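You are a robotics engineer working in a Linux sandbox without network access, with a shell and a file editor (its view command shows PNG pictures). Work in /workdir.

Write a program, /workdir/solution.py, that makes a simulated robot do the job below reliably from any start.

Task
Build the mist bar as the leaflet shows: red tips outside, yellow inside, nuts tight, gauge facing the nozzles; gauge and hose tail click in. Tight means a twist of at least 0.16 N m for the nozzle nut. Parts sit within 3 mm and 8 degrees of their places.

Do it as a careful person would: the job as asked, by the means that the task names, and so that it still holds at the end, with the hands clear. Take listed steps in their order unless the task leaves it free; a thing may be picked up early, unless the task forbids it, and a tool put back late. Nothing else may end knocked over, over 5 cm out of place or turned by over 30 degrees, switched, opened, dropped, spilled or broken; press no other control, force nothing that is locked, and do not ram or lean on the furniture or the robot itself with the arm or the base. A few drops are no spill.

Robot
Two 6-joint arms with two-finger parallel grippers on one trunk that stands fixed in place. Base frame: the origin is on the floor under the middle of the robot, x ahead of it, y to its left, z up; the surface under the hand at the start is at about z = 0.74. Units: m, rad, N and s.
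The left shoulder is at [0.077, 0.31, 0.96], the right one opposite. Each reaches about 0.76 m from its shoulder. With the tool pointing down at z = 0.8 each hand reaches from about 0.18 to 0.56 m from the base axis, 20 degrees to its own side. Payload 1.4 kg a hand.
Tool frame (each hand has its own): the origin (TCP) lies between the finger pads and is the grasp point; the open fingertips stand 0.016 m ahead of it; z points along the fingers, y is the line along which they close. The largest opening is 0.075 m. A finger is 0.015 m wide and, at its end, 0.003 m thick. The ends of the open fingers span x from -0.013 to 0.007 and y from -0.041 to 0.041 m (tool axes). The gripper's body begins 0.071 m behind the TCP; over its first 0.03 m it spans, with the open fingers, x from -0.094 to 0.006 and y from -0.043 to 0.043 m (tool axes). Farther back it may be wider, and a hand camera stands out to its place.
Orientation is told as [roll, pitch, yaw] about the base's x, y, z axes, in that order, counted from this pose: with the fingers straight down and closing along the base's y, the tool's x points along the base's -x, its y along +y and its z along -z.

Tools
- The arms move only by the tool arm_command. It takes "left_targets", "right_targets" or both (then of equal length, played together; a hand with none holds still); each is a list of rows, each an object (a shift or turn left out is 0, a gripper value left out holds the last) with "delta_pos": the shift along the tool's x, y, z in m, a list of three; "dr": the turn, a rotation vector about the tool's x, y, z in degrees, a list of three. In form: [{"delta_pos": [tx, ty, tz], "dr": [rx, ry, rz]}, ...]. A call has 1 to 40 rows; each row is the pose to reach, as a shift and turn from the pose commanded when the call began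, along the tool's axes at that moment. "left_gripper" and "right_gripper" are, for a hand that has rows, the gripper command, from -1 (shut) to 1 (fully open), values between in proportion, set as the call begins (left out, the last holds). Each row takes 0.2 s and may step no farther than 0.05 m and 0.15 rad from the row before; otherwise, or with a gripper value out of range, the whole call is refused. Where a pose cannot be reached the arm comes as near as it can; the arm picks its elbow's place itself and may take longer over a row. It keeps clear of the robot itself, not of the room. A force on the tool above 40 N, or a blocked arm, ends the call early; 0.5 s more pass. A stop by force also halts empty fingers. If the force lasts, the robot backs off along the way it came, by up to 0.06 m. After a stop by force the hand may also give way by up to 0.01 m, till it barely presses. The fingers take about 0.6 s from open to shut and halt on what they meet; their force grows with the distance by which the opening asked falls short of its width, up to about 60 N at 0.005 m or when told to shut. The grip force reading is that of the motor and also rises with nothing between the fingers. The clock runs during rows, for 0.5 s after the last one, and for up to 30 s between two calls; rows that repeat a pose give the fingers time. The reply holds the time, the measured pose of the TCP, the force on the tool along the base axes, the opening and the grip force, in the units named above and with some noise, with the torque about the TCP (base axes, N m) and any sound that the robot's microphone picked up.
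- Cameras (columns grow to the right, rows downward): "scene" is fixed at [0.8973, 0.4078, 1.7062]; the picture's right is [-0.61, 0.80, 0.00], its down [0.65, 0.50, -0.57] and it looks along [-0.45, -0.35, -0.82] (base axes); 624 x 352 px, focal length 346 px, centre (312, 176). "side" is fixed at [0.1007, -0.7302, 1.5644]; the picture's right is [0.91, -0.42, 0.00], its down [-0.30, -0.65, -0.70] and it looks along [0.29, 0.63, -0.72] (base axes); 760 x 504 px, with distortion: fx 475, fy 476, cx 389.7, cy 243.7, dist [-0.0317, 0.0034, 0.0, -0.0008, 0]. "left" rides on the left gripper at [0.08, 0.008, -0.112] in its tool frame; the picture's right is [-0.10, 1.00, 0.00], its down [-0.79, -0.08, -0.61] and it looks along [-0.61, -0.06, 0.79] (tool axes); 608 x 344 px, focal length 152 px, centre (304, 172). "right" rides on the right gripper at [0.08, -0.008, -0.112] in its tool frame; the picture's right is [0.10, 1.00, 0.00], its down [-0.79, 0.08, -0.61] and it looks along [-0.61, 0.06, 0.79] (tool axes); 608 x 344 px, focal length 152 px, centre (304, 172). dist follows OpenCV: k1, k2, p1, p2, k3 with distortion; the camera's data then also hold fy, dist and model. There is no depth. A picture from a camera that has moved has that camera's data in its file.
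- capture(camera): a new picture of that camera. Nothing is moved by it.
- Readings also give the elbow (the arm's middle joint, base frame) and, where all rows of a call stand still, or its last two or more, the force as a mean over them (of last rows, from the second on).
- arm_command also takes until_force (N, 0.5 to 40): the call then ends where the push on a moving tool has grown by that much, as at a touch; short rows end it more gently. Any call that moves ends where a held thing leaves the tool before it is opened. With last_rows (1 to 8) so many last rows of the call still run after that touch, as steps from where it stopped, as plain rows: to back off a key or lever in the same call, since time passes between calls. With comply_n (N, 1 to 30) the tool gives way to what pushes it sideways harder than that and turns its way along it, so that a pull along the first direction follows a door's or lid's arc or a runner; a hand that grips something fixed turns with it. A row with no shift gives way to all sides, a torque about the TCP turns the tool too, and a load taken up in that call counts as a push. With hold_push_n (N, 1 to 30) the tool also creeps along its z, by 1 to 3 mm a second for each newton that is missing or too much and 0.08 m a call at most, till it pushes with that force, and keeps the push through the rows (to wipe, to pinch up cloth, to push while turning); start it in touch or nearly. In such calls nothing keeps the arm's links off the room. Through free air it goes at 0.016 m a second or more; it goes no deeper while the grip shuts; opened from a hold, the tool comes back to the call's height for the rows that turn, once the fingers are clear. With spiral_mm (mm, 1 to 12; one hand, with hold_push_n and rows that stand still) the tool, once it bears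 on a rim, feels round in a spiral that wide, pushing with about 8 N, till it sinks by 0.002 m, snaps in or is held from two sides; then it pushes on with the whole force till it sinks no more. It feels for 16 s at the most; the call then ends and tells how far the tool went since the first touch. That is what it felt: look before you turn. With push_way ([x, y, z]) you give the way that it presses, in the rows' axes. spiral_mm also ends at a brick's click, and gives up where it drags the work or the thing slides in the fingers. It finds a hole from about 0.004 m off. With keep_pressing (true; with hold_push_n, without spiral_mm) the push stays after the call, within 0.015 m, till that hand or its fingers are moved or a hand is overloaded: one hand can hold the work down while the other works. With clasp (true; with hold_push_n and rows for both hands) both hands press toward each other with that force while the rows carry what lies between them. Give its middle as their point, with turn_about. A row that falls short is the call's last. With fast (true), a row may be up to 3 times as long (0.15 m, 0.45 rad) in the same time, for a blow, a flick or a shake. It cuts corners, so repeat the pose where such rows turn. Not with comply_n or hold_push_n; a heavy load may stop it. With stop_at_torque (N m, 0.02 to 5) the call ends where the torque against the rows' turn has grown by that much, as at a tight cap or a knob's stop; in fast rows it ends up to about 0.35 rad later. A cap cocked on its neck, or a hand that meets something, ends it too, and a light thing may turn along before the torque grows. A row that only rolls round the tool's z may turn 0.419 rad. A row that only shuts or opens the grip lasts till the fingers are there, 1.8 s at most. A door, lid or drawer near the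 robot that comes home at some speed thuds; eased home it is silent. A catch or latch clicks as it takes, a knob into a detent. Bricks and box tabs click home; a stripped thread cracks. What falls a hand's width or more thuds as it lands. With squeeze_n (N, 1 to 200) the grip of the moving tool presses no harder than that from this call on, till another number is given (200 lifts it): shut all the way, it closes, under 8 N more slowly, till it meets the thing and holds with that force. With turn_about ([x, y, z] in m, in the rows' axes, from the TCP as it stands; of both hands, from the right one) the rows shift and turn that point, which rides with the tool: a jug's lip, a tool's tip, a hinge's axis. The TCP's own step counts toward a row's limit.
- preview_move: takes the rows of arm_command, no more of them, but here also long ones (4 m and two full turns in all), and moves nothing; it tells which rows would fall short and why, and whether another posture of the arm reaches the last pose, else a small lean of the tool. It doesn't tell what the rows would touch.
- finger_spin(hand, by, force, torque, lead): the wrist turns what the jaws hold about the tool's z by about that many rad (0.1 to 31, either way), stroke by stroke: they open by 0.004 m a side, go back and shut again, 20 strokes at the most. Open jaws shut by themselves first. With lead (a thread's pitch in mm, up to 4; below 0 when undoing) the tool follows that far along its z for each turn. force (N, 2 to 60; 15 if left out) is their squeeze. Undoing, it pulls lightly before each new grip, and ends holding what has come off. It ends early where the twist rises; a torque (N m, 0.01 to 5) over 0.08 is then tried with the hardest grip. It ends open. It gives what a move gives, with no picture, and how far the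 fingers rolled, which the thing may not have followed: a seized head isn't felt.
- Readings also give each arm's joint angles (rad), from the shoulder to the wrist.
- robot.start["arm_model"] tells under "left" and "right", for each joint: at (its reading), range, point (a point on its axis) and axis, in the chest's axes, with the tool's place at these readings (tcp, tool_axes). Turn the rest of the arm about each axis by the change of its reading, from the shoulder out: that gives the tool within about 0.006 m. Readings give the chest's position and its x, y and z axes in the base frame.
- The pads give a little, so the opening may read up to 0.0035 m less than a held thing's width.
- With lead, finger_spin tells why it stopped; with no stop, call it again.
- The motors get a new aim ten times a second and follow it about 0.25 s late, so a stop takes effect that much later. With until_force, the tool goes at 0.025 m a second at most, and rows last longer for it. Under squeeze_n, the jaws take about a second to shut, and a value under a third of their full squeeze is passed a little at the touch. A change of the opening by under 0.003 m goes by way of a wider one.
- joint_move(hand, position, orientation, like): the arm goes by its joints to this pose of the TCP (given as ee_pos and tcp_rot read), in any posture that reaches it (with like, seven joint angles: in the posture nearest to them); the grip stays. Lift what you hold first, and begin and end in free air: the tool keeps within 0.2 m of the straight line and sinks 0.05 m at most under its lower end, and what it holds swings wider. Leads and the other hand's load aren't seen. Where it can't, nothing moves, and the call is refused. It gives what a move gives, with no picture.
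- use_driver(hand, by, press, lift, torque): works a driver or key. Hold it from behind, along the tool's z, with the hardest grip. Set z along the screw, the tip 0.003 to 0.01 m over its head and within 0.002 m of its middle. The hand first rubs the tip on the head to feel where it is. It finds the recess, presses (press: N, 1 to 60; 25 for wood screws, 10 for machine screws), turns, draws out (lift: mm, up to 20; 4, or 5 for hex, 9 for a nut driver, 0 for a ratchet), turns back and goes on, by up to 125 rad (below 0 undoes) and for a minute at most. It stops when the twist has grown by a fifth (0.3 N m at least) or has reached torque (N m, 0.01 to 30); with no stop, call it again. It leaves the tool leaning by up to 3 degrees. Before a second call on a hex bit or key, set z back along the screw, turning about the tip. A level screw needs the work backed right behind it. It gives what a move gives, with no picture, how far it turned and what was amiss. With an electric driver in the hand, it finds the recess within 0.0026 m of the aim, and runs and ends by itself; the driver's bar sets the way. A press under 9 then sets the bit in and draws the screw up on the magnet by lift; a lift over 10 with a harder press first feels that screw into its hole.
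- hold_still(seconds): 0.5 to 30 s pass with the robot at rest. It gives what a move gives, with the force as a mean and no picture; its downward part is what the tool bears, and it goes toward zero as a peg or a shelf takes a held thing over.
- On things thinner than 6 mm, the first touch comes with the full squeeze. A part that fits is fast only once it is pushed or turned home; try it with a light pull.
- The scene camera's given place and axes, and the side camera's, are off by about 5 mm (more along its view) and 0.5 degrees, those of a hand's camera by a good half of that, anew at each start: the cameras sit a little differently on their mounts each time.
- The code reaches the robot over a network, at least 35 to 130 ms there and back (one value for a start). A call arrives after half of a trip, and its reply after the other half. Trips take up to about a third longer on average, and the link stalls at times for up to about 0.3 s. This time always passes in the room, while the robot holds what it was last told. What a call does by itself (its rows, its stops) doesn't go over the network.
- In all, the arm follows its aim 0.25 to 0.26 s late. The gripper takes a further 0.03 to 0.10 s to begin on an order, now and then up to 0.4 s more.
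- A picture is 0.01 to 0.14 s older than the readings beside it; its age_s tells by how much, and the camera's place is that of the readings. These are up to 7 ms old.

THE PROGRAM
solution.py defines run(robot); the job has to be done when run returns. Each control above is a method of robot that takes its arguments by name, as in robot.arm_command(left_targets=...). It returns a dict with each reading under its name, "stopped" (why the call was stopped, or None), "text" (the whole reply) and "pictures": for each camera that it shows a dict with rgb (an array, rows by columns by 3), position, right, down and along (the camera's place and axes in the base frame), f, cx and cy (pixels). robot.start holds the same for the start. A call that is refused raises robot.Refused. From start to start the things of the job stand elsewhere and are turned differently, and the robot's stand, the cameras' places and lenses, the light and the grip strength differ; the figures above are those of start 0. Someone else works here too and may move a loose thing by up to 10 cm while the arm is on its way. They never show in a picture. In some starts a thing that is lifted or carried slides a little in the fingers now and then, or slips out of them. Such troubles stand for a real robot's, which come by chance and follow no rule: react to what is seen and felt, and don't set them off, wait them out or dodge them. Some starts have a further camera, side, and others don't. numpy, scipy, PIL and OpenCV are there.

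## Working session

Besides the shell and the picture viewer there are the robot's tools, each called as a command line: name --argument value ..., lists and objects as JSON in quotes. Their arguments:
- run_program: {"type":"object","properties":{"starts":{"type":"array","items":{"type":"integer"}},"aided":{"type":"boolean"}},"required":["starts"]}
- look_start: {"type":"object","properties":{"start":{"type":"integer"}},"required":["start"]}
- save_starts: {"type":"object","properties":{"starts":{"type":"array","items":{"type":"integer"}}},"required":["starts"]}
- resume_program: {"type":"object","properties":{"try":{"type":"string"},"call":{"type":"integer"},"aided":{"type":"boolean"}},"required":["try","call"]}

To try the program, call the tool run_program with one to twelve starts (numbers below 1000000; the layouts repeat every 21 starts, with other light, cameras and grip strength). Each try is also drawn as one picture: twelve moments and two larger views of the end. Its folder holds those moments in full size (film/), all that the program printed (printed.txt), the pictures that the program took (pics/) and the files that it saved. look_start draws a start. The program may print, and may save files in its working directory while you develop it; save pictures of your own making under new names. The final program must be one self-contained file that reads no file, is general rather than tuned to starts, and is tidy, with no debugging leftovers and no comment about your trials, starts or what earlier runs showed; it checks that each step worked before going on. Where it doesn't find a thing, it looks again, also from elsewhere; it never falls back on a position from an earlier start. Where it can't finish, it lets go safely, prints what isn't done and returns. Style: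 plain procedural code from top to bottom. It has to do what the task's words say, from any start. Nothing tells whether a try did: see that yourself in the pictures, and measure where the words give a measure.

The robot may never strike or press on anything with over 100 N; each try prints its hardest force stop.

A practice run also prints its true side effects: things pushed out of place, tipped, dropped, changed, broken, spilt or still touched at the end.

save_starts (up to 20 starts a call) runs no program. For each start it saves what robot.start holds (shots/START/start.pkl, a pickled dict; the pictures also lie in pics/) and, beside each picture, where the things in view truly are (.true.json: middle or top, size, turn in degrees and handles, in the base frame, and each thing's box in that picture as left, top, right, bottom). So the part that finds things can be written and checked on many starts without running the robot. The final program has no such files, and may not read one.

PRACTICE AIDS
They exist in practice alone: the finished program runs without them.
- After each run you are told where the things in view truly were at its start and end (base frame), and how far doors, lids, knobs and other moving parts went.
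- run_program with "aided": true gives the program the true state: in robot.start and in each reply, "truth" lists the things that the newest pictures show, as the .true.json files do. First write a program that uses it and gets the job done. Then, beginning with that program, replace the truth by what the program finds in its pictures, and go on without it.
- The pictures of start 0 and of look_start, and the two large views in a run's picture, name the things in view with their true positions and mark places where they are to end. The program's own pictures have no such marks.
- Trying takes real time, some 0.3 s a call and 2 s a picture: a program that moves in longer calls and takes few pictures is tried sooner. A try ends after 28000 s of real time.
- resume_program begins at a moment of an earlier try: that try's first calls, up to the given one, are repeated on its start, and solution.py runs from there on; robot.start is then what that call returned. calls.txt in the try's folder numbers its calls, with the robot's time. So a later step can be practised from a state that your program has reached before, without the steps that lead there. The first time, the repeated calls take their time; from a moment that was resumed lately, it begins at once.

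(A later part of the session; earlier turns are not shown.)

```bash
cd /workdir; cat src/g_plan.py
```

```text
# ---------------------------------------------------------------- looking closely

WATCH = ([(swing, .27, .22, .08) for swing in (.7, .25, -.25, -.75)]
         + [(swing, .45, .19, .38) for swing in (-.7, -.3, .1, .55)])


def viewpoints(w, hand, target, heights, backs):
    """Reachable tool poses that show a point clear of the fingers, and the camera's places."""
    turned, tilt, height, back, aside = (axis.ravel() for axis in np.meshgrid(
        np.arange(-1.25, 1.3, .25), np.arange(.05, 1.1, .2), heights, backs, (-.07, 0, .07)))
    heading = bearing(hand, target) + turned
    poses = (frame(target) @ turn("z", heading) @ pinch(np.c_[-back, aside, height], 0, tilt))
    cameras = poses @ w.arm[hand].mount
    x, y, z = apply_all(inv(cameras), target[None])[:, 0].T
    good = ((leeway(w, hand, poses) > .11) & (np.abs(x) < 1.1 * z)
            & (y > -.85 * z) & (y < -.25 * z))
    if w.arm[hand].part:
        good &= np.abs(x) > .3 * z
    return poses[good], cameras[good, :3, 3]


def look_from_best(w, hand, poses, worth, search=False):
    """Takes a picture from the worthiest of the poses that has room."""
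    solids, shape = obstacles(w), hand_shape(w, hand, w.arm[hand].gap)
    for some in np.array_split(poses[np.argsort(-worth)], len(poses) // 40 + 1):
        roomy = some[clearance(some, shape, solids) > .02]
        if len(roomy):
            travel(w, hand, roomy[0])
            break
    return look(w, hand, search)


def study_manifold(w, hand, count):
    """Calibrates an arm by looking at the manifold in postures that differ widely."""
    views = []
    for _ in range(count):
        target = apply(manifold_pose(w.x), [0, 0, .05])
        poses, eyes = viewpoints(w, hand, target, (.08, .13), (0, .05, .1))
        q = joints_for(w, hand, poses) * [2, 1, 1, 1, 1, .5]
        novelty = np.min([norm(q - v.q * [2, 1, 1, 1, 1, .5]) for v in views or [w.arm[hand]]], 0)
        views.append(look_from_best(w, hand, poses, novelty - 8 * norm(eyes - target), True))
    return views


def survey(w):
    """Looks over the whole table with all cameras and finds what is on it."""
    views = []
    for hand in HANDS:
        for swing, *posture in WATCH:
            travel(w, hand, watch_pose(hand, swing + .2 * np.sin(2 * w.surveys), *posture), .01)
            views.append(capture(w, hand))
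        calibrate_fingers(w, views[-len(WATCH):])
        park(w, hand)
    views += [capture(w, camera) for camera in w.fixed]
    w.surveys += 1
    for view in views:
        calibrate(Record(x=w.x, P=w.P.copy(), fitted=w.fitted), view, True)
    for view in sorted(views, key=lambda view: -view.clarity):
        calibrate(w, view, True)
    if all(view.manifold is None for view in views):
        return
    wanted = [kind for step, (kind, _) in enumerate(STEPS) if step not in w.fitted]
    for closer in (True, False):
        for view in views:
            view.pose = camera_pose(w.x, view)
        find_furniture(w, views)
        find_parts(w, views, wanted)
        note_parts(w)  #D
        if not closer or w.calibrated and len(w.parts) == len(wanted):
            break
        for hand in HANDS[::-1]:
            views += study_manifold(w, hand, 3 if w.calibrated else 7)
        w.calibrated = True


def dial_side(views, T):
    """Positive if the gauge at T shows its dial toward its -y, negative if toward its +y."""
    steps = np.stack(np.meshgrid(*[np.linspace(-.019, .019, 39)] * 2), -1)
    evidence = 0
    for view in views:
        eye = apply(inv(T), view.pose[:3, 3]) - [0, 0, .054]
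        facing = -eye[1] / norm(eye)
        face = apply(T, steps @ [[1, 0, 0], [0, 0, 1]] + [0, -.011 * np.sign(facing), .054])
        usable = in_sight(view, face) & (norm(steps) < .017)
        if abs(facing) > .35 and usable.sum() > 500:
            light = np.log(sample(view.tones, pixels(view, apply(inv(view.pose), face)))[..., 0] + 8)
            ink = (cv2.morphologyEx(light, cv2.MORPH_BLACKHAT, np.ones((9, 9))))[usable]
            log("   dial", view.index, round(facing, 2), np.percentile(ink, [50, 90, 98]).round(3))  #D
            evidence += facing * np.clip(np.percentile(ink, 98) / .15 - 1, -1, 1)
    return evidence


def refine(w, part, views, sigma, widths):
    """Fits a part afresh near where it is believed to be; False if it is seen to be gone."""
    for view in views:
        view.pose = camera_pose(w.x, view)
    spec, others = KINDS[part.kind], screens(w, views, mark(part), part)
    wobble = .001 if part.upright else 25 * sigma
    if part.upright:
        yaw = np.arctan2(part.T[1, 0], part.T[0, 0])
        part.T = frame(mark(part)) @ turn("z", yaw) @ up(-spec.mark)
    doubt = doubt_at(inv(part.T) @ frame(mark(part)), [sigma] * 3, wobble, wobble, 25 * sigma)
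    found = fit(views, spec.body, part.T, doubt, widths, others)
    share = overlap(views[-1:], part.kind, found.T, others)
    log("   refine", part.kind, "%.2f %.2f" % (found.score, share), ((found.T - part.T)[:3, 3] * 1e3).round(1))  #D
    there = share + found.score > .5
    if there:
        part.T = found.T
    return there or hidden(w, part, views[-1].pose[:3, 3])


def hidden(w, part, eyes):
    """From which of the places something else hides a part."""
    sights = (eyes - mark(part)).reshape(-1, 3)
    return (entry(obstacles(w, part), mark(part), sights) < 1).any(0).reshape(eyes.shape[:-1])


def look_at(w, hand, part, views):
    """Adds a close view of a part, from a side that the views so far lack."""
    gauge = part.kind == "gauge"
    target = apply(part.T, [0, 0, .04]) if gauge else mark(part)
    poses, eyes = viewpoints(w, hand, target, (.045, .07, .1), (-.02, .02, .06, .11, .16))
    reach = norm(eyes - target)
    way = (eyes - target) / reach[:, None]
    worth = -6 * np.maximum(reach, .13) + .6 * np.minimum(way[:, 2], .65) - hidden(w, part, eyes)
    worth -= .1 * norm(joints_for(w, hand, poses) - w.arm[hand].q)
    before = np.array([view.pose[:3, 3] for view in views] or [BASE[hand] + [0, 0, .2]]) - target
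    worth += np.minimum(norm(way[:, None] - before / norm(before)[:, None]).min(1), .8 if views else .4)
    worth += gauge * np.minimum(np.abs(way @ part.T[:3, 1]), .65) * 2
    views.append(look_from_best(w, hand, poses, worth))
    for view in views:
        view.pose = camera_pose(w.x, view)


def inspect(w, hand, part):
    """Measures a part from close by, from two or more sides; False if it is not there."""
    views = []
    look_at(w, hand, part, views)
    while len(views) < 5:
        look_at(w, hand, part, views)
        found = locate(w, part.kind, views, mark(part), part)
        log("   locate", part.kind, "%.2f %.2f %.2f" % (found.merit, found.score, found.overlap), round(np.degrees(lean(found.T))), versus(w, found))  #D
        if found.overlap > .35:
            part.T, part.upright, part.views = found.T, found.upright, views
            side = dial_side(views, part.T) if part.kind == "gauge" else 1
            part.T = part.T @ turn("z", np.pi * (side < 0))
            if found.merit > 1.3 - .1 * len(views) and (abs(side) > .2 or len(views) == 5):
                return True
        elif len(views) > 2:
            break
    return False


# ---------------------------------------------------------------- planning grasps

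TILTS = np.radians(np.r_[-65:40:5, 40:76:2, 80:101:5])
AWKWARD = (np.maximum(TILTS - .35, 0) / .55) ** 2 + (np.minimum(TILTS - .2, 0) / .7) ** 2


def grasps(kind, slant=0):
    """Tool poses in a part's frame, by side and tilt.

    Slanted grasps hold less well, but lift the camera off the table and so reach farther.
    For that the gauge is instead taken by its near edge, or across the corners of its rim."""
    if kind == "gauge" and slant:
        edge = pinch([-.014, 0, .056], slant / 2, TILTS)
        across = pinch([0, 0, .055], .4 * np.sign(slant) + slant / 2, TILTS) @ up(.008 * abs(slant))
        return turn("z", np.arange(4)[:, None] * np.pi / 2) @ np.array([edge, across] * 2)
    sides = np.linspace(0, 2 * np.pi, 4 if kind == "gauge" else 36, endpoint=False)
    return (pinch([0, 0, KINDS[kind].hold], sides[:, None], TILTS)
            @ up(-.0015 * bool(slant)) @ turn("z", slant))


def width_of(kind, grasp):
    """How wide a part is between the fingers of the tool at the pose grasp in its frame."""
    x, y = np.abs(grasp[:2, 1])
    return .049 * x + .0216 * y if kind == "gauge" and x > .7 else KINDS[kind].width


def opening_for(kind, width):
    return min(width + (.028 if kind == "gauge" else .016), .075)


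def off_surface(poses, level, gap):
    """The poses, raised as far as keeps the open fingertips above a level."""
    lowest = apply_all(poses, np.vstack([finger(side, gap)[:4] for side in (-1, 1)]))[..., 2].min(-1)
    return up(np.maximum(level + .0005 - lowest, 0)) @ poses


def level_under(w, kind, T):
    """The height of the surface under a part, corrected by where the part is seen to rest."""
    level = surface(w, apply(T, [0, 0, KINDS[kind].hold]))
    return level + np.clip(underside(kind, T) - level, -.002, .004)


def effort(w, hand, poses, gap, solids):
    """A cost for each tool pose: low with room and reach to spare, inf without."""
    q, above = joints_for(w, hand, poses), up(.035) @ poses
    slack = np.minimum(leeway(w, hand, poses), leeway(w, hand, above))
    shape, cost = hand_shape(w, hand, gap, load=False), np.full(slack.shape, np.inf)
    ok = (slack > .015) & (apply_all(poses, shape[-1:, :3])[..., 0, 2] > TABLE)
    tips, body = shape[shape[:, 2] > -.01], shape[shape[:, 2] <= -.01]
    near = clearance(poses[ok], tips, solids)
    room = clearance(np.stack([poses[ok], above[ok]]), body, solids).min(0)
    cost[ok] = np.where((room > 0) & (near > -.003), 3 * np.exp(-near / .002) + 3 * np.exp(-room / .005)
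                        + 2 * np.exp(-slack[ok] / .15) + .2 * (q[ok][:, 4:] ** 2).sum(1), np.inf)
    return cost


def efforts(w, part, T, slant=0):
    """The cost of each grasp of a part at the pose T, by hand, side and tilt."""
    options, solids = grasps(part.kind, slant), obstacles(w, part)
    gaps = np.round([opening_for(part.kind, width_of(part.kind, side[0])) for side in options], 3)
    poses, cost = T @ options, np.full((2,) + options.shape[:2], np.inf)
    for (i, hand), gap in itertools.product(enumerate(HANDS), set(gaps)):
        lifted = off_surface(poses, level_under(w, part.kind, T), gap)
        lift, askew = (lifted - poses)[..., 2, 3], poses[..., 2, 1] ** 2
        some = (lift < .008) & (askew < .25) & (gaps == gap)[:, None]
        cost[i, some] = (400 * lift + 20 * askew)[some] + effort(w, hand, lifted[some], gap, solids)
    return cost


def first_efforts(w, part):
    """The cost of each grasp of a part where it is, and the slant that goes with it."""
    slants, tables = np.array([0, -.02, .02, -.12, .12, -.22, .22, -.35, .35]), []
    for slant in slants:
        poses, cost = part.T @ grasps(part.kind, slant), efforts(w, part, part.T, slant)
        for i, hand in enumerate(HANDS):
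            cost[i] += 2 * hidden(w, part, (poses @ w.arm[hand].mount)[..., :3, 3]) + .7 * (hand != w.busy)
        for trouble in troubles(w, part):
            unlike = norm(norm(poses[..., :3, :3] - trouble.T[:3, :3]))
            cost[HANDS.index(trouble.hand)] += 1.5 * np.exp(-(unlike / .5) ** 2)
        tables.append(cost + 2 * bool(slant) + 6 * abs(slant))
        if tables[0].min() < 4:
            break
    return np.min(tables, 0), slants[np.argmin(tables, 0)]


def free_spots(w, part):
    """Open places on the table or a board that are handy for one arm or for both."""
    room, points = w.table, GRID + [0, 0, .012]
    for solid in obstacles(w, part):
        if any(np.allclose(solid.T, board.T) for board in w.boards):
            edge = (np.abs(apply(inv(solid.T), points)) - solid.half)[..., :2].max(-1)
            room = np.minimum(room, 2 * np.abs(edge))
        else:
            low = solid.T[2, 3] < TABLE + .015 and not solid.colour
            room = np.minimum(room, distance(solid, points) * (1.6 if low else 1))
    room = np.where(room > .045, np.minimum(room, .08), -np.inf) - .03 * norm(GRID - mark(part))
    left, right = (norm((GRID - BASE[hand])[..., :2]) for hand in HANDS)
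    return [GRID[cell] for reach, count in ((left, 2), (right, 2), (np.maximum(left, right), 4),
                                            (np.minimum(left, right) - .2, 2))
            for cell in peaks(room - .3 * np.abs(reach - .4), .07, -1, count)]


def route(w, part, last):
    """The first leg of the easiest way to a goal: a hand, its grasp, and a stopover if any.

    last is the cost of each grasp at the goal."""
    first, slants = first_efforts(w, part)
    if not np.isfinite(first).any():
        return None
    stops, tables = [part.T, None], [first, np.broadcast_to(last, first.shape)]
    gauge, yaws = part.kind == "gauge", np.arange(12) * np.pi / 6
    standing = [(yaw, 0) for yaw in (yaws if gauge else [0])]
    toll = 7 if gauge else 4
    for ways, enough in (([], toll + 2), (standing, 2 * toll + 7),
                         ([(yaw, KINDS[part.kind].lying) for yaw in yaws], np.inf)):
        for spot, way in itertools.product(free_spots(w, part) if ways else [], ways):
            stops.append(resting(w, part.kind, spot, *way))
            tables.append(efforts(w, part, stops[-1]) + toll / 2)
        costs = np.array([t if gauge else t.min(1, keepdims=True) for t in tables])
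        legs = np.array([(c + costs).min((1, 2, 3)) for c in costs])
        rest = np.where(np.arange(len(stops)) == 1, 0, np.inf)
        for _ in range(3):
            rest[2:] = (legs + rest).min(1)[2:]
        if (legs[0] + rest).min() < first.min() + enough:
            stop = np.argmin(legs[0] + rest)
            best = np.unravel_index(np.argmin(first + costs[stop]), first.shape)
            log("   route", part.kind, HANDS[best[0]], "tilt", round(np.degrees(TILTS[best[2]])), "cost %.1f %.1f" % (first[best], (legs[0] + rest).min()), "slant", slants[best], "" if stop == 1 else "VIA %s %d" % (stops[stop][:3, 3].round(3), np.degrees(lean(stops[stop]))))  #D
            return Record(hand=HANDS[best[0]], grasp=grasps(part.kind, slants[best])[best[1:]],
                          stop=stops[stop], shaky=gauge and slants[best] != 0)
    return None


def in_the_way(w, part, seat):
    """A loose part that had better be moved before this one is taken to its seat, or None."""
    others = [p for p in w.parts if p is not part and len(troubles(w, p)) < 2]
    for other in others:
        if norm(mark(other) - (manifold_pose(w.x) @ seat)[:3, 3]) < .035:
            return other
    least, blocker = first_efforts(w, part)[0].min() - 3, None
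    for other in others if least > 3 else []:
        if norm(mark(other) - mark(part)) < .22:
            rest = Record(**{**vars(w), "parts": [p for p in w.parts if p is not other]})
            cost = first_efforts(rest, part)[0].min()
            if cost < least:
                least, blocker = cost, other
    if blocker: log("   BLOCKER", blocker.kind, mark(blocker), least)  #D
    return blocker
```

```bash
cd /workdir; cat src/h_hand.py
```

```text
# ---------------------------------------------------------------- handling parts

SQUEEZE = 50
NOTCH = .061                                        # rad, a step of a stroke at a nut
FREE_TURN = 17                                      # rad that a nut runs freely at least
FIRM_TWIST = .27                                    # N m, well beyond what counts as tight


def in_fingers(kind, grasp):
    """Where a part comes to sit when the fingers shut on it: centred, and square to them."""
    askew = np.angle(complex(*grasp[1, :2]) ** 4) / 4
    if kind == "gauge" and abs(askew) < .3:
        grasp = grasp @ turn("z", askew)
    hold, square = KINDS[kind].hold, grasp[:3, :2] @ grasp[1, :2]
    turned = Rotation.align_vectors([[0, 1, 0]], [square / norm(square)])[0].as_matrix()
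    return frame(apply(grasp, [0, 0, hold]) * [1, 0, 1], turned @ grasp[:3, :3]) @ up(-hold)


def headroom(part, T, gap):
    """How far the tool must rise from the pose T for its fingertips to clear a part."""
    top = corners(placed(part.T, KINDS[part.kind].body))[:, 2].max()
    return (off_surface(T, top + .008, gap) - T)[2, 3]


def holds(w, hand):
    arm = w.arm[hand]
    return arm.part is not None and arm.gap > .003


def let_go(w, hand, opening):
    """Eases the arm, opens the fingers and draws them straight up."""
    arm = w.arm[hand]
    command(w, hand, list(np.linspace(arm.aim, arm.q, 4)[1:]))
    ease(w, hand, opening)
    arm.part = None
    rise(w, hand, .035, step=.006)


def close_on(w, hand, part, width):
    """Shuts the fingers softly, and squeezes only if the part then sits well between them."""
    arm = w.arm[hand]
    grip(w, hand, width + .004, 4, squeeze_n=6)
    for _ in range(4):
        before = arm.gap
        if not width + .001 < grip(w, hand, 0, 4) < before - .001:
            break
    log("   gap", arm.gap, round(width, 4), (apply(inv(part.T) @ tool(w, hand), [0, 0, PINCH]) * 1e3).round(1))  #D
    held = in_fingers(part.kind, inv(tool(w, hand)) @ part.T)
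    arm.part, part.grasp, part.taken = part, held, held
    if abs(arm.gap - width) > .004:
        return False
    if width < .02 and len(troubles(w, part)) < 2:
        regard(w, hand)
        if norm(((part.grasp - held) @ up(KINDS[part.kind].hold))[:3, 3]) > .003:
            return False
    return abs(grip(w, hand, 0, 4, squeeze_n=SQUEEZE) - width) < .0025


def approach(w, hand, part, pose, opening=None):
    """Brings the tool down to a pose in a part's frame, by sight; False if it gets not there."""
    arm, gap, nudges = w.arm[hand], opening or w.arm[hand].gap, 0
    goal = off_surface(part.T @ pose, level_under(w, part.kind, part.T), gap)
    shape = hand_shape(w, hand, gap)
    lowest = apply(goal, shape[shape[:, 2] > 0, :3])[:, 2].min()
    top = corners(placed(part.T, KINDS[part.kind].body))[:, 2].max()
    travel(w, hand, up(max(top + .008 - lowest, 0)) @ goal, opening)
    view = look(w, hand)
    there = refine(w, part, part.views + [view], .004, (3, 1.8, 1))
    for attempt in range(6):
        there = there and not arm.adrift and refine(w, part, [view], .001, (2.5, 1.5, .8))
        goal = off_surface(part.T @ pose, level_under(w, part.kind, part.T), gap)
        miss = ((goal - tool(w, hand)) @ up(PINCH))[:3, 3]
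        log("   take", attempt, (miss * 1e3).round(1), versus(w, part))  #D
        if not there or norm(miss) < .001 + .0008 * nudges or attempt == 5:
            break
        if norm(miss) < .007:
            nudge(w, hand, [0, 0, PINCH], apply(goal, [0, 0, PINCH]))
            nudges += 1
        else:
            follow(w, hand, vertical(w, hand, goal, -miss[2], .001, .004), exact=True)
        view = look(w, hand)
    return there and norm(miss) < .004


def take(w, hand, part, grasp):
    """Grips a part and lifts it; False if that fails."""
    width = width_of(part.kind, grasp)
    part.opening = opening_for(part.kind, width)
    if approach(w, hand, part, grasp, part.opening) and close_on(w, hand, part, width):
        w.parts = [p for p in w.parts if p is not part]
    else:
        w.arm[hand].part = None
        grip(w, hand, part.opening)
    rise(w, hand, .025, step=.007)
    return holds(w, hand)


def regard(w, hand, search=False):
    """Takes a picture and measures in it how the held part sits in the fingers."""
    part, view = w.arm[hand].part, look(w, hand, search)
    views, T = [within(view, view.bare)], tool(w, hand)
    others = screens(w, views, apply(T, [0, 0, .03]))
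    sight = inv(part.taken) @ up(PINCH) @ turn("y", -.58)
    firm, slid = (fit(views, KINDS[part.kind].body, T @ part.taken,
                      doubt_at(sight, move, .0005, move / 2, .01, swing, .01), widths, others)
                  for move, swing, widths in ((.0014, .012, (3, 1.8, 1, .7)), (.003, .15, (4, 3, 1.8, 1, .7))))
    log("   held %.2f %.2f %.2f" % (firm.score, slid.score, overlap(views, part.kind, firm.T, others)), *[(unshift(inv(T @ part.taken @ sight) @ f.T @ sight) * 1e3).round(1)[[0, 1, 2, 4]] for f in (firm, slid)], w.arm[hand].gap, "SLID" * int(slid.score > firm.score + .1), versus(w, part, firm.T))  #D
    part.grasp = inv(T) @ firm.T
    if slid.score > firm.score + .1:
        part.grasp = part.taken = inv(T) @ slid.T
    return view


def bring(w, hand, places, height):
    """Carries the held part to a height over the handiest of the places; returns its index."""
    part = w.arm[hand].part
    poses = places @ inv(part.grasp)
    levels = np.array([surface(w, point) for point in places[:, :3, 3]])
    cost = effort(w, hand, off_surface(poses, levels, part.opening), part.opening, obstacles(w))
    cost += 20 * poses[:, 2, 1] ** 2 + 2 * (1 - places[:, 2, 2]) + norm((poses - tool(w, hand))[:, :3, 3])
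    best = np.argmin(cost)
    log("   bring cost %.1f" % cost[best])  #D
    for _ in range(3 if np.isfinite(cost[best]) else 0):
        if holds(w, hand) and travel(w, hand, up(height) @ poses[best]) and holds(w, hand):
            return best
    return None


def spins(kind):
    """The turns about its own axis that make no difference to a part."""
    return turn("z", np.arange(1 if kind == "gauge" else 48) * np.pi / 24)


def set_down(w, hand, places):
    """Puts the held part down at one of the places; False if it cannot be brought there."""
    part = w.arm[hand].part
    if bring(w, hand, places, .02) is None:
        return False
    regard(w, hand)
    best, height = bring(w, hand, places, .012), .012
    if best is None:
        return False
    part.T, part.upright = places[best], lean(places[best]) < .1
    goal = part.T @ inv(part.grasp)
    for aim in np.arange(-.003, -.014, -.002):
        moved = follow(w, hand, vertical(w, hand, goal, height, aim, .0025))
        height = (tool(w, hand) - goal)[2, 3]
        log("   lower", round(aim * 1e3, 1), round(height * 1e3, 1))  #D
        if not moved or height > aim + .003:
            break
    let_go(w, hand, part.opening)
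    w.parts.append(part)
    log("   set down", versus(w, part))  #D
    return True


def put_aside(w, hand, shun=(9, 9, 9)):
    """Frees a hand: what it holds goes to an open place away from shun, standing if it can."""
    part, spots = w.arm[hand].part, free_spots(w, w.arm[hand].part)
    ways = list(itertools.product(np.arange(8) * np.pi / 4, (0, KINDS[part.kind].lying)))
    for apart in (.23, .1, 0):
        places = [resting(w, part.kind, spot, *way) @ spins(part.kind)[::3] for way in ways
                  for spot in spots if norm(spot - shun) > apart]
        if holds(w, hand) and places and set_down(w, hand, np.vstack(places)):
            return
    log("   LOST", part.kind, w.arm[hand].gap)  #D
    let_go(w, hand, part.opening)


def push(w, hand, force):
    """Bears straight down on the held part, so that it may slide; returns how far it sank."""
    arm, T = w.arm[hand], tool(w, hand)
    arm.load = arm.aim - arm.q
    follow(w, hand, vertical(w, hand, T, 0, -.001, .002), exact=True,
           load=pressing(hand, arm.q, arm.part.grasp[:3, 3], force))
    log("     push", force, ((tool(w, hand) - T)[:3, 3] * 1e3).round(1), w.heard)  #D
    return (T - tool(w, hand))[2, 3]


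def foot_over(w, hand, seat):
    """Where the held part's foot is seen, from its seat; None if the part is gone."""
    if not holds(w, hand):
        return None
    view = regard(w, hand, True)
    manifold = manifold_pose(w.x) if view.manifold is None else view.manifold
    return (tool(w, hand) @ w.arm[hand].part.grasp - manifold @ seat)[:3, 3]


def hover(w, hand, seat, aim):
    """Brings the held part's foot, upright, to a place just over its seat; False if it cannot."""
    arm, part = w.arm[hand], w.arm[hand].part
    for _ in range(5):
        held, port = tool(w, hand) @ part.grasp, manifold_pose(w.x) @ seat
        if arm.adrift or lean(held) > .07 or norm((held - port)[:2, 3] - aim[:2]) > .009:
            if bring(w, hand, port @ spins(part.kind), aim[2] + KINDS[part.kind].berth) is None:
                return False
        foot = foot_over(w, hand, seat)
        if foot is None:
            return False
        log("   dip aim", (aim * 1e3).round(1), "foot", (foot * 1e3).round(1), seated(w, part.kind, seat))  #D
        held, miss = tool(w, hand) @ part.grasp, aim - foot
        if lean(held) < .07 and norm(miss[:2]) < .009:
            close = miss[2] > -.009
            nudge(w, hand, part.grasp[:3, 3], held[:3, 3] + miss * [1, 1, close])
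            if close:
                return True
            rise(w, hand, miss[2] + .002, step=.003)
    return False


def outcomes(spec, feet, aimed):
    """For places where a dip may have ended, how well each fits entering and missing the port."""
    off, depth, to_go = norm(feet[:, :2]), min(spec.rims) - feet[:, 2], feet[:, 2] - spec.rest
    on_rim, at_rest = 1 / (1 + (np.array([depth, to_go]) / .0006) ** 4)
    fits, sunk = 1 / (1 + (off / spec.play) ** 6), ramp(depth, .0025, .004) * (to_go > -.002)
    stopped = on_rim + .05 * (depth < 0) + .1 * (off > .008) + 1e-4
    return np.array([(fits + .2 * (off < .007)) * (at_rest + .3 * sunk),
                     (1 - .7 * np.maximum(fits, aimed)) * stopped])


def feel_in(w, hand, seat):
    """Dips the held part at its port till it enters; False if it does not.

    One camera leaves the part's place uncertain, most of all along the line of sight.  A
    cloud of possible errors is weighed by how deep each dip went, and tells where to dip next."""
    arm, part, random = w.arm[hand], w.arm[hand].part, np.random.default_rng(0)
    spec, top = KINDS[part.kind], max(KINDS[part.kind].rims) + .003
    regard(w, hand)
    if bring(w, hand, manifold_pose(w.x) @ seat @ spins(part.kind), top + spec.berth) is None:
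        return False
    sight = tool(w, hand)[:3, :3] @ (part.grasp - arm.mount)[:3, 3]
    depth = np.hypot(.0011, 1.2 * norm((part.grasp - part.taken)[:3, 3]))
    errors = random.standard_t(4, (1000, 5)) @ np.vstack(
        [depth * sight / norm(sight), .0008 * sight / norm(sight) * [1, 1, 0], .0004 * np.eye(3)])
    close = np.exp(-(norm(errors[:, None, :2] - errors[:, :2]) / spec.play) ** 2)
    weights = missed = np.ones(len(errors))
    for _ in range(12):
        likeliest = np.argmax(close @ missed)
        if not hover(w, hand, seat, np.r_[-errors[likeliest, :2], top]):
            break
        slope = tool(w, hand)[2, :3] @ jacobian(hand, arm.q)[:3, 1]
        inch(w, hand, -.006 / slope * np.eye(6)[1])
        if len(spec.rims) > 1:
            follow(w, hand, vertical(w, hand, tool(w, hand), 0, -np.ptp(spec.rims), .002))
        for force in (2, 3.5):
            push(w, hand, force)
        foot = foot_over(w, hand, seat)
        if foot is None:
            break
        entered, missed = weights * outcomes(spec, foot + errors, close[likeliest])
        weights = entered + missed
        log("       foot", _, (foot * 1e3).round(1), "in %.2f" % (entered.sum() / weights.sum()), seated(w, part.kind, seat))  #D
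        if entered.sum() > .85 * weights.sum():
            return True
        rise(w, hand, max(top + .001 - foot[2], .003), step=.003)
    rise(w, hand, .03)
    return False


def press_home(w, hand):
    """Pushes the held part down, harder and harder, until it clicks."""
    force = 3
    for _ in range(20):
        if "snap" in w.heard or force > 20 or w.arm[hand].adrift:
            break
        if push(w, hand, force) < .001:
            force += 3
    return "snap" in w.heard


def seen_seated(w, hand, kind, seat):
    """Views from two sides or more that show a part at its seat; none if it is not there."""
    part, views = Record(kind=kind), [look(w, hand, True)]
    for _ in range(3):
        part.T = manifold_pose(w.x) @ seat
        look_at(w, hand, part, views)
        port = manifold_pose(w.x) @ seat
        for view in views:
            if view.manifold is not None:
                view.pose = manifold_pose(w.x) @ view.on_manifold
        others = screens(w, views, mark(part))
        found = fit(views, KINDS[kind].body, port, spread(.002, .002, .003, .08, .08, .1), (3, 1.8, .8), others)
        off, share = unshift(inv(port) @ found.T), overlap(views, kind, found.T, others)
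        log("   seated? %.2f %.2f" % (found.score, share), (off * 1e3).round(1), seated(w, kind, seat))  #D
        if (share + found.score > .75 and norm(off[:2]) < .0025 and abs(off[2]) < .002
                and norm(off[3:]) < .13):
            return views
    return []


def widest_stroke(w, seat):
    """The hand and the tool poses for the longest clockwise stroke at a nut."""
    point, best = apply(manifold_pose(w.x) @ seat, [0, 0, .016]), (-np.inf, None, None)
    solids = [s for s in obstacles(w) if norm((s.T[:3, 3] - point)[:2]) > .002]
    for hand, tilt in itertools.product(HANDS, np.radians(np.arange(10, 71, 5))):
        poses = pinch(point, bearing(hand, point) - NOTCH * np.arange(-20, 21), tilt) @ up(.004)
        good = effort(w, hand, poses, opening_for("nut", .028), solids) < 3.2
        for usable, group in itertools.groupby(range(len(poses)), good.__getitem__):
            arc = poses[list(group)]
            worth = len(arc) / 2 - 7 * abs(tilt - .35) - norm(point - BASE[hand]) + (hand == w.busy)
            if usable and len(arc) > 4 and worth > best[0]:
                best = worth, hand, arc
    if best[1]: log("   stroke", best[1], len(best[2]), round(180 - np.degrees(lean(best[2][0]))))  #D
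    return best[1:]


def stroke(w, hand, path, twists):
    """Grips a nut and turns it along a path, warily near its end; True once it is tight.

    twists gathers the torque readings; their median is the joints' own friction."""
    arm, strain, rest = w.arm[hand], np.zeros(1), path[1:]
    ease(w, hand, 0, squeeze_n=.8 * SQUEEZE)
    while rest and abs(arm.gap - .028) < .002 and not arm.adrift:
        count = 1 if strain[-1] > .1 else max(3, int((FREE_TURN - w.turned) / NOTCH))
        before, rows, rest = tool(w, hand), rest[:count], rest[count:]
        follow(w, hand, rows[::-2][::-1])
        w.turned -= unshift(tool(w, hand) @ inv(before))[5]
        twists.append(w.reply[hand + "_torque"][2])
        strain = np.array(twists[-6:]) - np.median(twists + [.07] * 8)
        log("     twist", len(rest), twists[-1], arm.gap, w.reply[hand + "_ft_force"], w.heard)  #D
        if (strain[-1] > FIRM_TWIST or (strain > .17).sum() == 6) and not arm.adrift:
            return True
    return False


def tighten(w, seat):
    """Screws a nut down stroke by stroke, until it is home and has taken a firm twist."""
    twists, wide = [], opening_for("nut", .028)
    for _ in range(10):
        (hand, arc), planned = widest_stroke(w, seat), manifold_pose(w.x)
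        if hand is None:
            break
        travel(w, hand, up(.035) @ arc[0], wide)
        if look(w, hand, True).manifold is None or np.abs(manifold_pose(w.x) - planned).max() > .02:
            study_manifold(w, hand, 1)
            continue
        arc = manifold_pose(w.x) @ inv(planned) @ arc
        approach = vertical(w, hand, arc[0], .035, .003, .006)
        for _ in range(4):
            path = within_limits(w, hand, up(.003 - min(w.turned, 19) * .00024) @ arc)
            follow(w, hand, approach + path[:1], exact=True)
            tight = stroke(w, hand, path, twists)
            log("   turned", round(np.degrees(w.turned)), tight)  #D
            if tight or w.arm[hand].adrift or abs(w.arm[hand].gap - .028) > .002:
                break
            ease(w, hand, wide)
            approach = path[:0:-2]
        let_go(w, hand, wide)
        if tight and seen_seated(w, hand, "nut", seat):
            return True
    return False
```

```bash
cd /workdir; cat src/y_run.py; cat src/z_debug.py; cat dev/m_far.py
```

```text
# ---------------------------------------------------------------- the job

def begin(robot):
    """The program's picture of the world, before it has looked round."""
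    w = Record(robot=robot, x=np.zeros(51), furniture=[], parts=[], troubles=[], fitted={},
               busy=None, heard="", turned=None, surveys=0, in_vain=0, calibrated=False,
               P=spread(ARM_DOUBT, ARM_DOUBT, CAMERA_DOUBT, CAMERA_DOUBT, PLACE_DOUBT),
               fixed=[c for c in ("scene", "side") if c in robot.start["pictures"]],
               arm={hand: Record(trail=np.array([-FRICTION, FRICTION + PLAY]), q=0, load=0,
                                 part=None, adrift=True) for hand in HANDS})
    w.x[SLOT["manifold"]] = -5                      # out of the way until it has been seen
    read(w, robot.start)
    for hand, arm in w.arm.items():
        arm.aim = arm.q
        arm.mount = inv(arm.told) @ develop(hand, robot.start["pictures"][hand]).told
    return w


def candidates(w, step):
    """The loose parts that may go to a step's seat; left parts are best for left seats."""
    kind = STEPS[step][0]
    seats = sorted((s for s in range(len(STEPS)) if STEPS[s][0] == kind and s not in w.fitted),
                   key=lambda s: (manifold_pose(w.x) @ STEPS[s][1])[1, 3])
    parts = sorted((p for p in w.parts if p.kind == kind), key=lambda p: mark(p)[1])
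    port = (manifold_pose(w.x) @ STEPS[step][1])[:2, 3]
    costs = [abs(i - seats.index(step)) + .6 * len(troubles(w, p))
             - 3.5 * (norm(mark(p)[:2] - port) < .03) for i, p in enumerate(parts)]
    return [parts[i] for i in np.argsort(costs)]


def pick_up(w, part, last=0):
    """Lifts a part and returns the hand; None if that fails or it had to go to a stopover."""
    seen_by, there = [], True
    while there:
        plan = route(w, part, last)
        hand = plan.hand if plan else min(HANDS, key=lambda h: stretch(h, part))
        if seen_by[-1:] == [hand] or len(seen_by) > 2:
            break
        seen_by.append(hand)
        there = inspect(w, hand, part)
    if there and plan and take(w, hand, part, plan.grasp):
        if plan.shaky:
            put_aside(w, hand)
        elif plan.stop is None or not set_down(w, hand, plan.stop @ spins(part.kind)):
            return hand
        return None
    log("   NOT TAKEN" if there else "   GONE", part.kind, mark(part), plan is None)  #D
    w.troubles.append(Record(kind=part.kind, place=mark(part), hand=hand,
                             T=part.T @ plan.grasp if there and plan else part.T))
    if there and not plan and part.kind != "gauge" and too_far(hand, part):
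        draw_near(w, hand, part)
    elif not there or len(troubles(w, part)) % 3 == 0:
        survey(w)
    return None


def stretch(hand, part):
    return norm((mark(part) - BASE[hand])[:2])


def too_far(hand, part):
    return stretch(hand, part) > (.69 if part.upright else .64)


def best_drag(w, hand, part):
    """A tool pose that has the held gauge's foot behind a part, and the way to drag it."""
    arm, here, best = w.arm[hand], mark(part), (np.inf, None, None)
    heading, tilt, roll = (axis.ravel() for axis in np.meshgrid(
        np.arange(-.9, 1, .15), np.radians(np.arange(50, 84, 2)), np.arange(-.8, .9, .2)))
    poses = pinch([0, 0, 0], bearing(hand, here) + heading, tilt) @ turn("z", roll)
    held, body = poses @ arm.part.grasp, corners(placed(part.T, KINDS[part.kind].body))
    poses, axes = frame(-held[:, :3, 3]) @ poses, held[:, :3, 2]
    solids = [s for s in obstacles(w, part) if corners([s])[:, 2].max() > surface(w, here) + .002]
    for aside in (0, -.35, .35, -.7, .7):
        way = -turn("z", bearing(hand, here) + aside)[:3, 0]
        foot = np.r_[here[:2], level_under(w, part.kind, part.T)] + way * ((body - here) @ way - .011).min()
        starts = frame(foot) @ up(.001 + .0045 * norm(axes[:, :2])) @ poses
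        room = min(distance(s, here + np.outer([.015, .03], way)).min() for s in solids)
        cost = (sum(effort(w, hand, frame(way * d) @ starts, arm.gap, obstacles(w, part)) for d in (0, DRAG))
                + (axes @ way / .12) ** 2 + 3 * norm(axes[:, :2]) ** 2 + 4 * abs(aside) + 9 * (room < .012))
        if cost.min() < best[0]:
            best = cost.min(), starts[cost.argmin()], way
            log("   drag", aside, round(cost.min(), 1), np.array([heading, tilt, roll, axes @ way])[:, cost.argmin()].round(2))  #D
    return best[1:]


def draw_near(w, hand, part):
    """Slides a part that is beyond the fingers' reach nearer, with the foot of the gauge."""
    flat = np.full((2, 4, len(TILTS)), np.inf)
    flat[HANDS.index(hand)] = ((TILTS - 1.14) / .05) ** 2
    for _ in range(5):
        gauges = [p for p in w.parts if p.kind == "gauge"]
        if gauges and not holds(w, hand) and pick_up(w, gauges[0], flat) not in (None, hand):
            put_aside(w, w.busy)
    for _ in range(6):
        if not (holds(w, hand) and inspect(w, hand, part) and too_far(hand, part)):
            break
        regard(w, hand)
        start, way = best_drag(w, hand, part)
        if start is None:
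            break
        if approach(w, hand, part, inv(part.T) @ start):
            steps = np.r_[np.linspace(0, DRAG, 21)[1:], DRAG - .003]
            follow(w, hand, within_limits(w, hand, frame(np.outer(steps, way)) @ tool(w, hand)))
            log("   dragged", look(w, hand).index, versus(w, part))  #D
            part.T = frame(way * DRAG / 2) @ part.T
        rise(w, hand, .035, step=.005)
    if w.arm[hand].part:
        put_aside(w, hand, mark(part))


def tip_is_missing(w, step, views):
    """Whether the views show no tip in a nut; if so, the tip's step is to be done again."""
    for earlier, (kind, seat) in list(w.fitted.items()):
        if "tip" in kind and seat[0, 3] == STEPS[step][1][0, 3]:
            top = placed(manifold_pose(w.x) @ seat, [rod(5, 13, 18, KINDS[kind].colour)])
            shown = np.concatenate([true_colours(view, top) for view in views])
            if len(shown) and shown.mean() < .15:
                log("   TIP MISSING", shown.mean())  #D
                del w.fitted[earlier]
                return True
    return False


def insert(w, step):
    """Makes one try at putting a step's part into its port, or brings it a leg nearer."""
    (kind, seat), parts = STEPS[step], candidates(w, step)
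    if not parts:
        survey(w)
        w.in_vain += not candidates(w, step)
        return False
    part = parts[0]
    blocker = in_the_way(w, part, seat)
    if blocker:
        if hand := pick_up(w, blocker):
            put_aside(w, hand, mark(part))
        return False
    hand = pick_up(w, part, efforts(w, part, manifold_pose(w.x) @ seat) + AWKWARD)
    if hand is None:
        return False
    w.heard = ""
    entered = holds(w, hand) and feel_in(w, hand, seat)
    if holds(w, hand) and not entered:
        put_aside(w, hand)
        return False
    clicked = entered and kind in ("hose tail", "gauge") and press_home(w, hand)
    let_go(w, hand, part.opening)
    views = seen_seated(w, hand, kind, seat @ up(KINDS[kind].rest))
    if clicked or views and not (kind == "nut" and tip_is_missing(w, step, views)):
        return True
    log("   NOT SEATED")  #D
    part.T, part.upright = manifold_pose(w.x) @ seat @ up(min(KINDS[kind].rims)), False
    if entered and inspect(w, hand, part):
        w.parts.append(part)
    else:
        survey(w)
    return False


def work_on(w, step):
    """Makes one try at a step of the leaflet, and notes it as fitted once that is checked."""
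    kind, seat = STEPS[step]
    log("STEP", step, kind, "call", DBG.n); checkpoint(w)  #D
    if w.turned is None and insert(w, step):
        w.turned = 0
    if w.turned is not None and (kind != "nut" or tighten(w, seat)):
        w.fitted[step], w.turned = (kind, seat), None


def run(robot):
    robot = Spy(robot)  #D
    w, tries = begin(robot), [0] * len(STEPS)
    restore(w)  #D
    for hand in HANDS:
        park(w, hand)
    while left := [step for step in range(len(STEPS)) if step not in w.fitted]:
        if tries[left[0]] == 14 or w.in_vain == 3:
            print("Not done:", ", ".join(STEPS[step][0] for step in left))
            break
        tries[left[0]] += 1
        work_on(w, left[0])
    for hand in HANDS:
        park(w, hand)


# ======================================================== debugging only
import pickle, time, traceback, sys, os, resource
np.set_printoptions(precision=4, suppress=True, linewidth=200)
DBG = Record(views=[], calls=[], follows=[], truth=[], clock=0., t0=time.time(), out=None, quiet=False, verbose=False, name='', tl=[], n=0, points={}, cap=2900, begun=0, progress=0, step=-1)
TRUE_NAMES = {'nozzle strainer': 'strainer', 'red spray tip': 'red tip', 'yellow spray tip': 'yellow tip', 'nozzle nut': 'nut', 'hose tail': 'hose tail', 'pressure gauge': 'gauge'}
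HALF = {'strainer': .0155, 'red tip': .009, 'yellow tip': .009, 'nut': .011, 'hose tail': .028, 'gauge': .0395}

def log(*a):
    if DBG.quiet: return
    print('%4.0f' % DBG.clock, *a, file=DBG.out or sys.stdout, flush=True)

class Spy:
    def __init__(s, robot):
        s.robot = robot; s.start = robot.start; s.Refused = robot.Refused
        if s.start.get('clock', 1) > 0:
            s.start = dict(robot.hold_still(seconds=.5)); s.start['pictures'] = {h: robot.capture(camera=h)['pictures'][h] for h in HANDS}
        DBG.truth = robot.start.get('truth') or []; DBG.out = open('out.txt', 'w'); DBG.t0 = time.time(); DBG.begun = DBG.progress = robot.start.get('clock', 0)
    def __getattr__(s, name):
        def call(**k):
            DBG.n += 1
            if DBG.clock - DBG.begun > DBG.cap or DBG.clock - DBG.progress > 600: raise TimeoutError
            r = getattr(s.robot, name)(**k)
            DBG.truth = r.get('truth') or DBG.truth; DBG.clock = r.get('clock', DBG.clock)
            return r
        return call

def note_call(w, hand, options):
    r = w.reply
    ex = {k: v for k, v in r.items() if not k.startswith(('left_', 'right_', 'chest', 'text', 'truth', 'pictures', 'clock', 'stop')) and 'allow a turn' not in k}
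    if ex or r['stopped']: log('   !', hand, r['stopped'], ex, r[hand + '_ft_force'])
    DBG.calls.append(dict(hand=hand, aim=w.arm[hand].aim, q=w.arm[hand].q, clock=r['clock'], F=r[hand + '_ft_force'], M=r[hand + '_torque'], gap=w.arm[hand].gap))

def note_follow(w, hand, path, lead, way, learn):
    DBG.follows.append(dict(hand=hand, path=np.array(path), lead=lead, way=way, learn=learn, q=w.arm[hand].q, clock=DBG.clock))

def note_view(w, view):
    view.index = len(DBG.views)
    d = {k: v for k, v in vars(view).items() if k not in ('rgb', 'tones', 'maps', 'free', 'bare')}
    os.makedirs('views', exist_ok=True); cv2.imwrite('views/%d.png' % view.index, view.rgb); del view.rgb
    d.update(file=os.path.abspath('views/%d.png' % view.index), free=np.packbits(view.free > .5), bare=np.packbits(view.bare > .5), truth=DBG.truth, clock=DBG.clock, x=w.x.copy(), P=w.P.astype(np.float32), name=sys._getframe(3).f_code.co_name if sys._getframe(2).f_code.co_name == 'look' else 'survey', fitted=dict(w.fitted), parts=[(p.kind, p.T) for p in w.parts], furniture=w.furniture)
    if view.camera in HANDS:
        a = w.arm[view.camera]; d.update(aim=a.aim, gap=a.gap, held=(a.part.kind, a.part.grasp) if a.part else None)
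    DBG.views.append(d)

def checkpoint(w):
    if len(w.fitted) > DBG.step: DBG.step, DBG.progress = len(w.fitted), max(DBG.clock, DBG.begun)
    d = {k: v for k, v in vars(w).items() if k not in ('robot', 'reply')}
    d['parts'] = [Record(**{k: v for k, v in vars(p).items() if k != 'views'}) for p in w.parts]
    DBG.points[DBG.n] = pickle.dumps(d)

def restore(w):
    import os
    if w.robot.start.get('clock', 1) > 0:
        run, n = open('/workdir/dev/resume.txt').read().split()
        vars(w).update(pickle.loads(pickle.load(open('/workdir/runs/%s/dbg.pkl' % run, 'rb'))['points'][int(n)]))
        for arm in w.arm.values(): arm.adrift = True
    DBG.w = w

def dump():
    pickle.dump(dict(views=DBG.views, calls=DBG.calls, follows=DBG.follows, points=DBG.points), open('dbg.pkl', 'wb'))
    print('sim %.0f s, real %.0f s, cpu %.0f s, %d views, %d MB' % (DBG.clock, time.time() - DBG.t0, time.process_time(), len(DBG.views), resource.getrusage(0).ru_maxrss / 1024))

def true_near(w, kind, point):
    m = [t for t in DBG.truth if 'manif' in t['name']]
    if m: DBG.man = m[0]
    m = getattr(DBG, 'man', None)
    T = [t for t in DBG.truth if TRUE_NAMES.get(t['name']) == kind]
    if not m or not T: return None
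    off = np.r_[w.x[48:50] - m['centre'][:2], 0]
    t = min(T, key=lambda t: norm(t['centre'] + off - point))
    return dict(t, c=t['centre'] + off, rel=apply(inv(manifold_pose(w.x)), t['centre'] + off), m=m)

def versus(w, part, T=None):
    c = apply(part.T if T is None else T, [0, 0, HALF[part.kind]]); t = true_near(w, part.kind, c)
    return 'err %s tilt %s yaw %s' % (((c - t['c']) * 1e3).round(1), t['tilt'], t['yaw']) if t else ''

def seated(w, kind, seat):
    c = apply(seat, [0, 0, HALF[kind]]); t = true_near(w, kind, apply(manifold_pose(w.x), c))
    return 'TRUE %s tilt %s yaw %s man %s %s' % (((t['rel'] - c) * 1e3).round(1), t['tilt'], t['yaw'], t['m']['centre'][:2], t['m']['yaw']) if t else ''

def note_parts(w):
    log('parts', len(w.parts), ' '.join('%s%.1f@%.3f,%.3f/%d' % (p.kind[0], p.merit, *mark(p)[:2], np.degrees(lean(p.T))) for p in w.parts))

def run(robot, job=run):
    try: job(robot)
    except TimeoutError: print('TIMEOUT')
    except Exception: traceback.print_exc(file=sys.stdout)
    print('fitted', len(DBG.w.fitted)); dump()

def job(robot):
    robot = Spy(robot); w = begin(robot); restore(w); DBG.cap = 1200
    for hand in HANDS: park(w, hand)
    survey(w); checkpoint(w); log('STEP call', DBG.n)
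    reach = lambda p: min(norm((mark(p) - BASE[h])[:2]) for h in HANDS)
    for _ in range(9):
        far = sorted([p for p in w.parts if reach(p) > .712 and len(troubles(w, p)) < 2], key=lambda p: list(KINDS).index(p.kind))
        if not far: break
        DBG.progress = DBG.clock
        part = far[0]; log('STEP', part.kind, reach(part), 'call', DBG.n); checkpoint(w)
        if hand := pick_up(w, in_the_way(w, part, dict(STEPS)[part.kind]) or part): put_aside(w, hand, mark(part))
run.__defaults__ = (job,)
```

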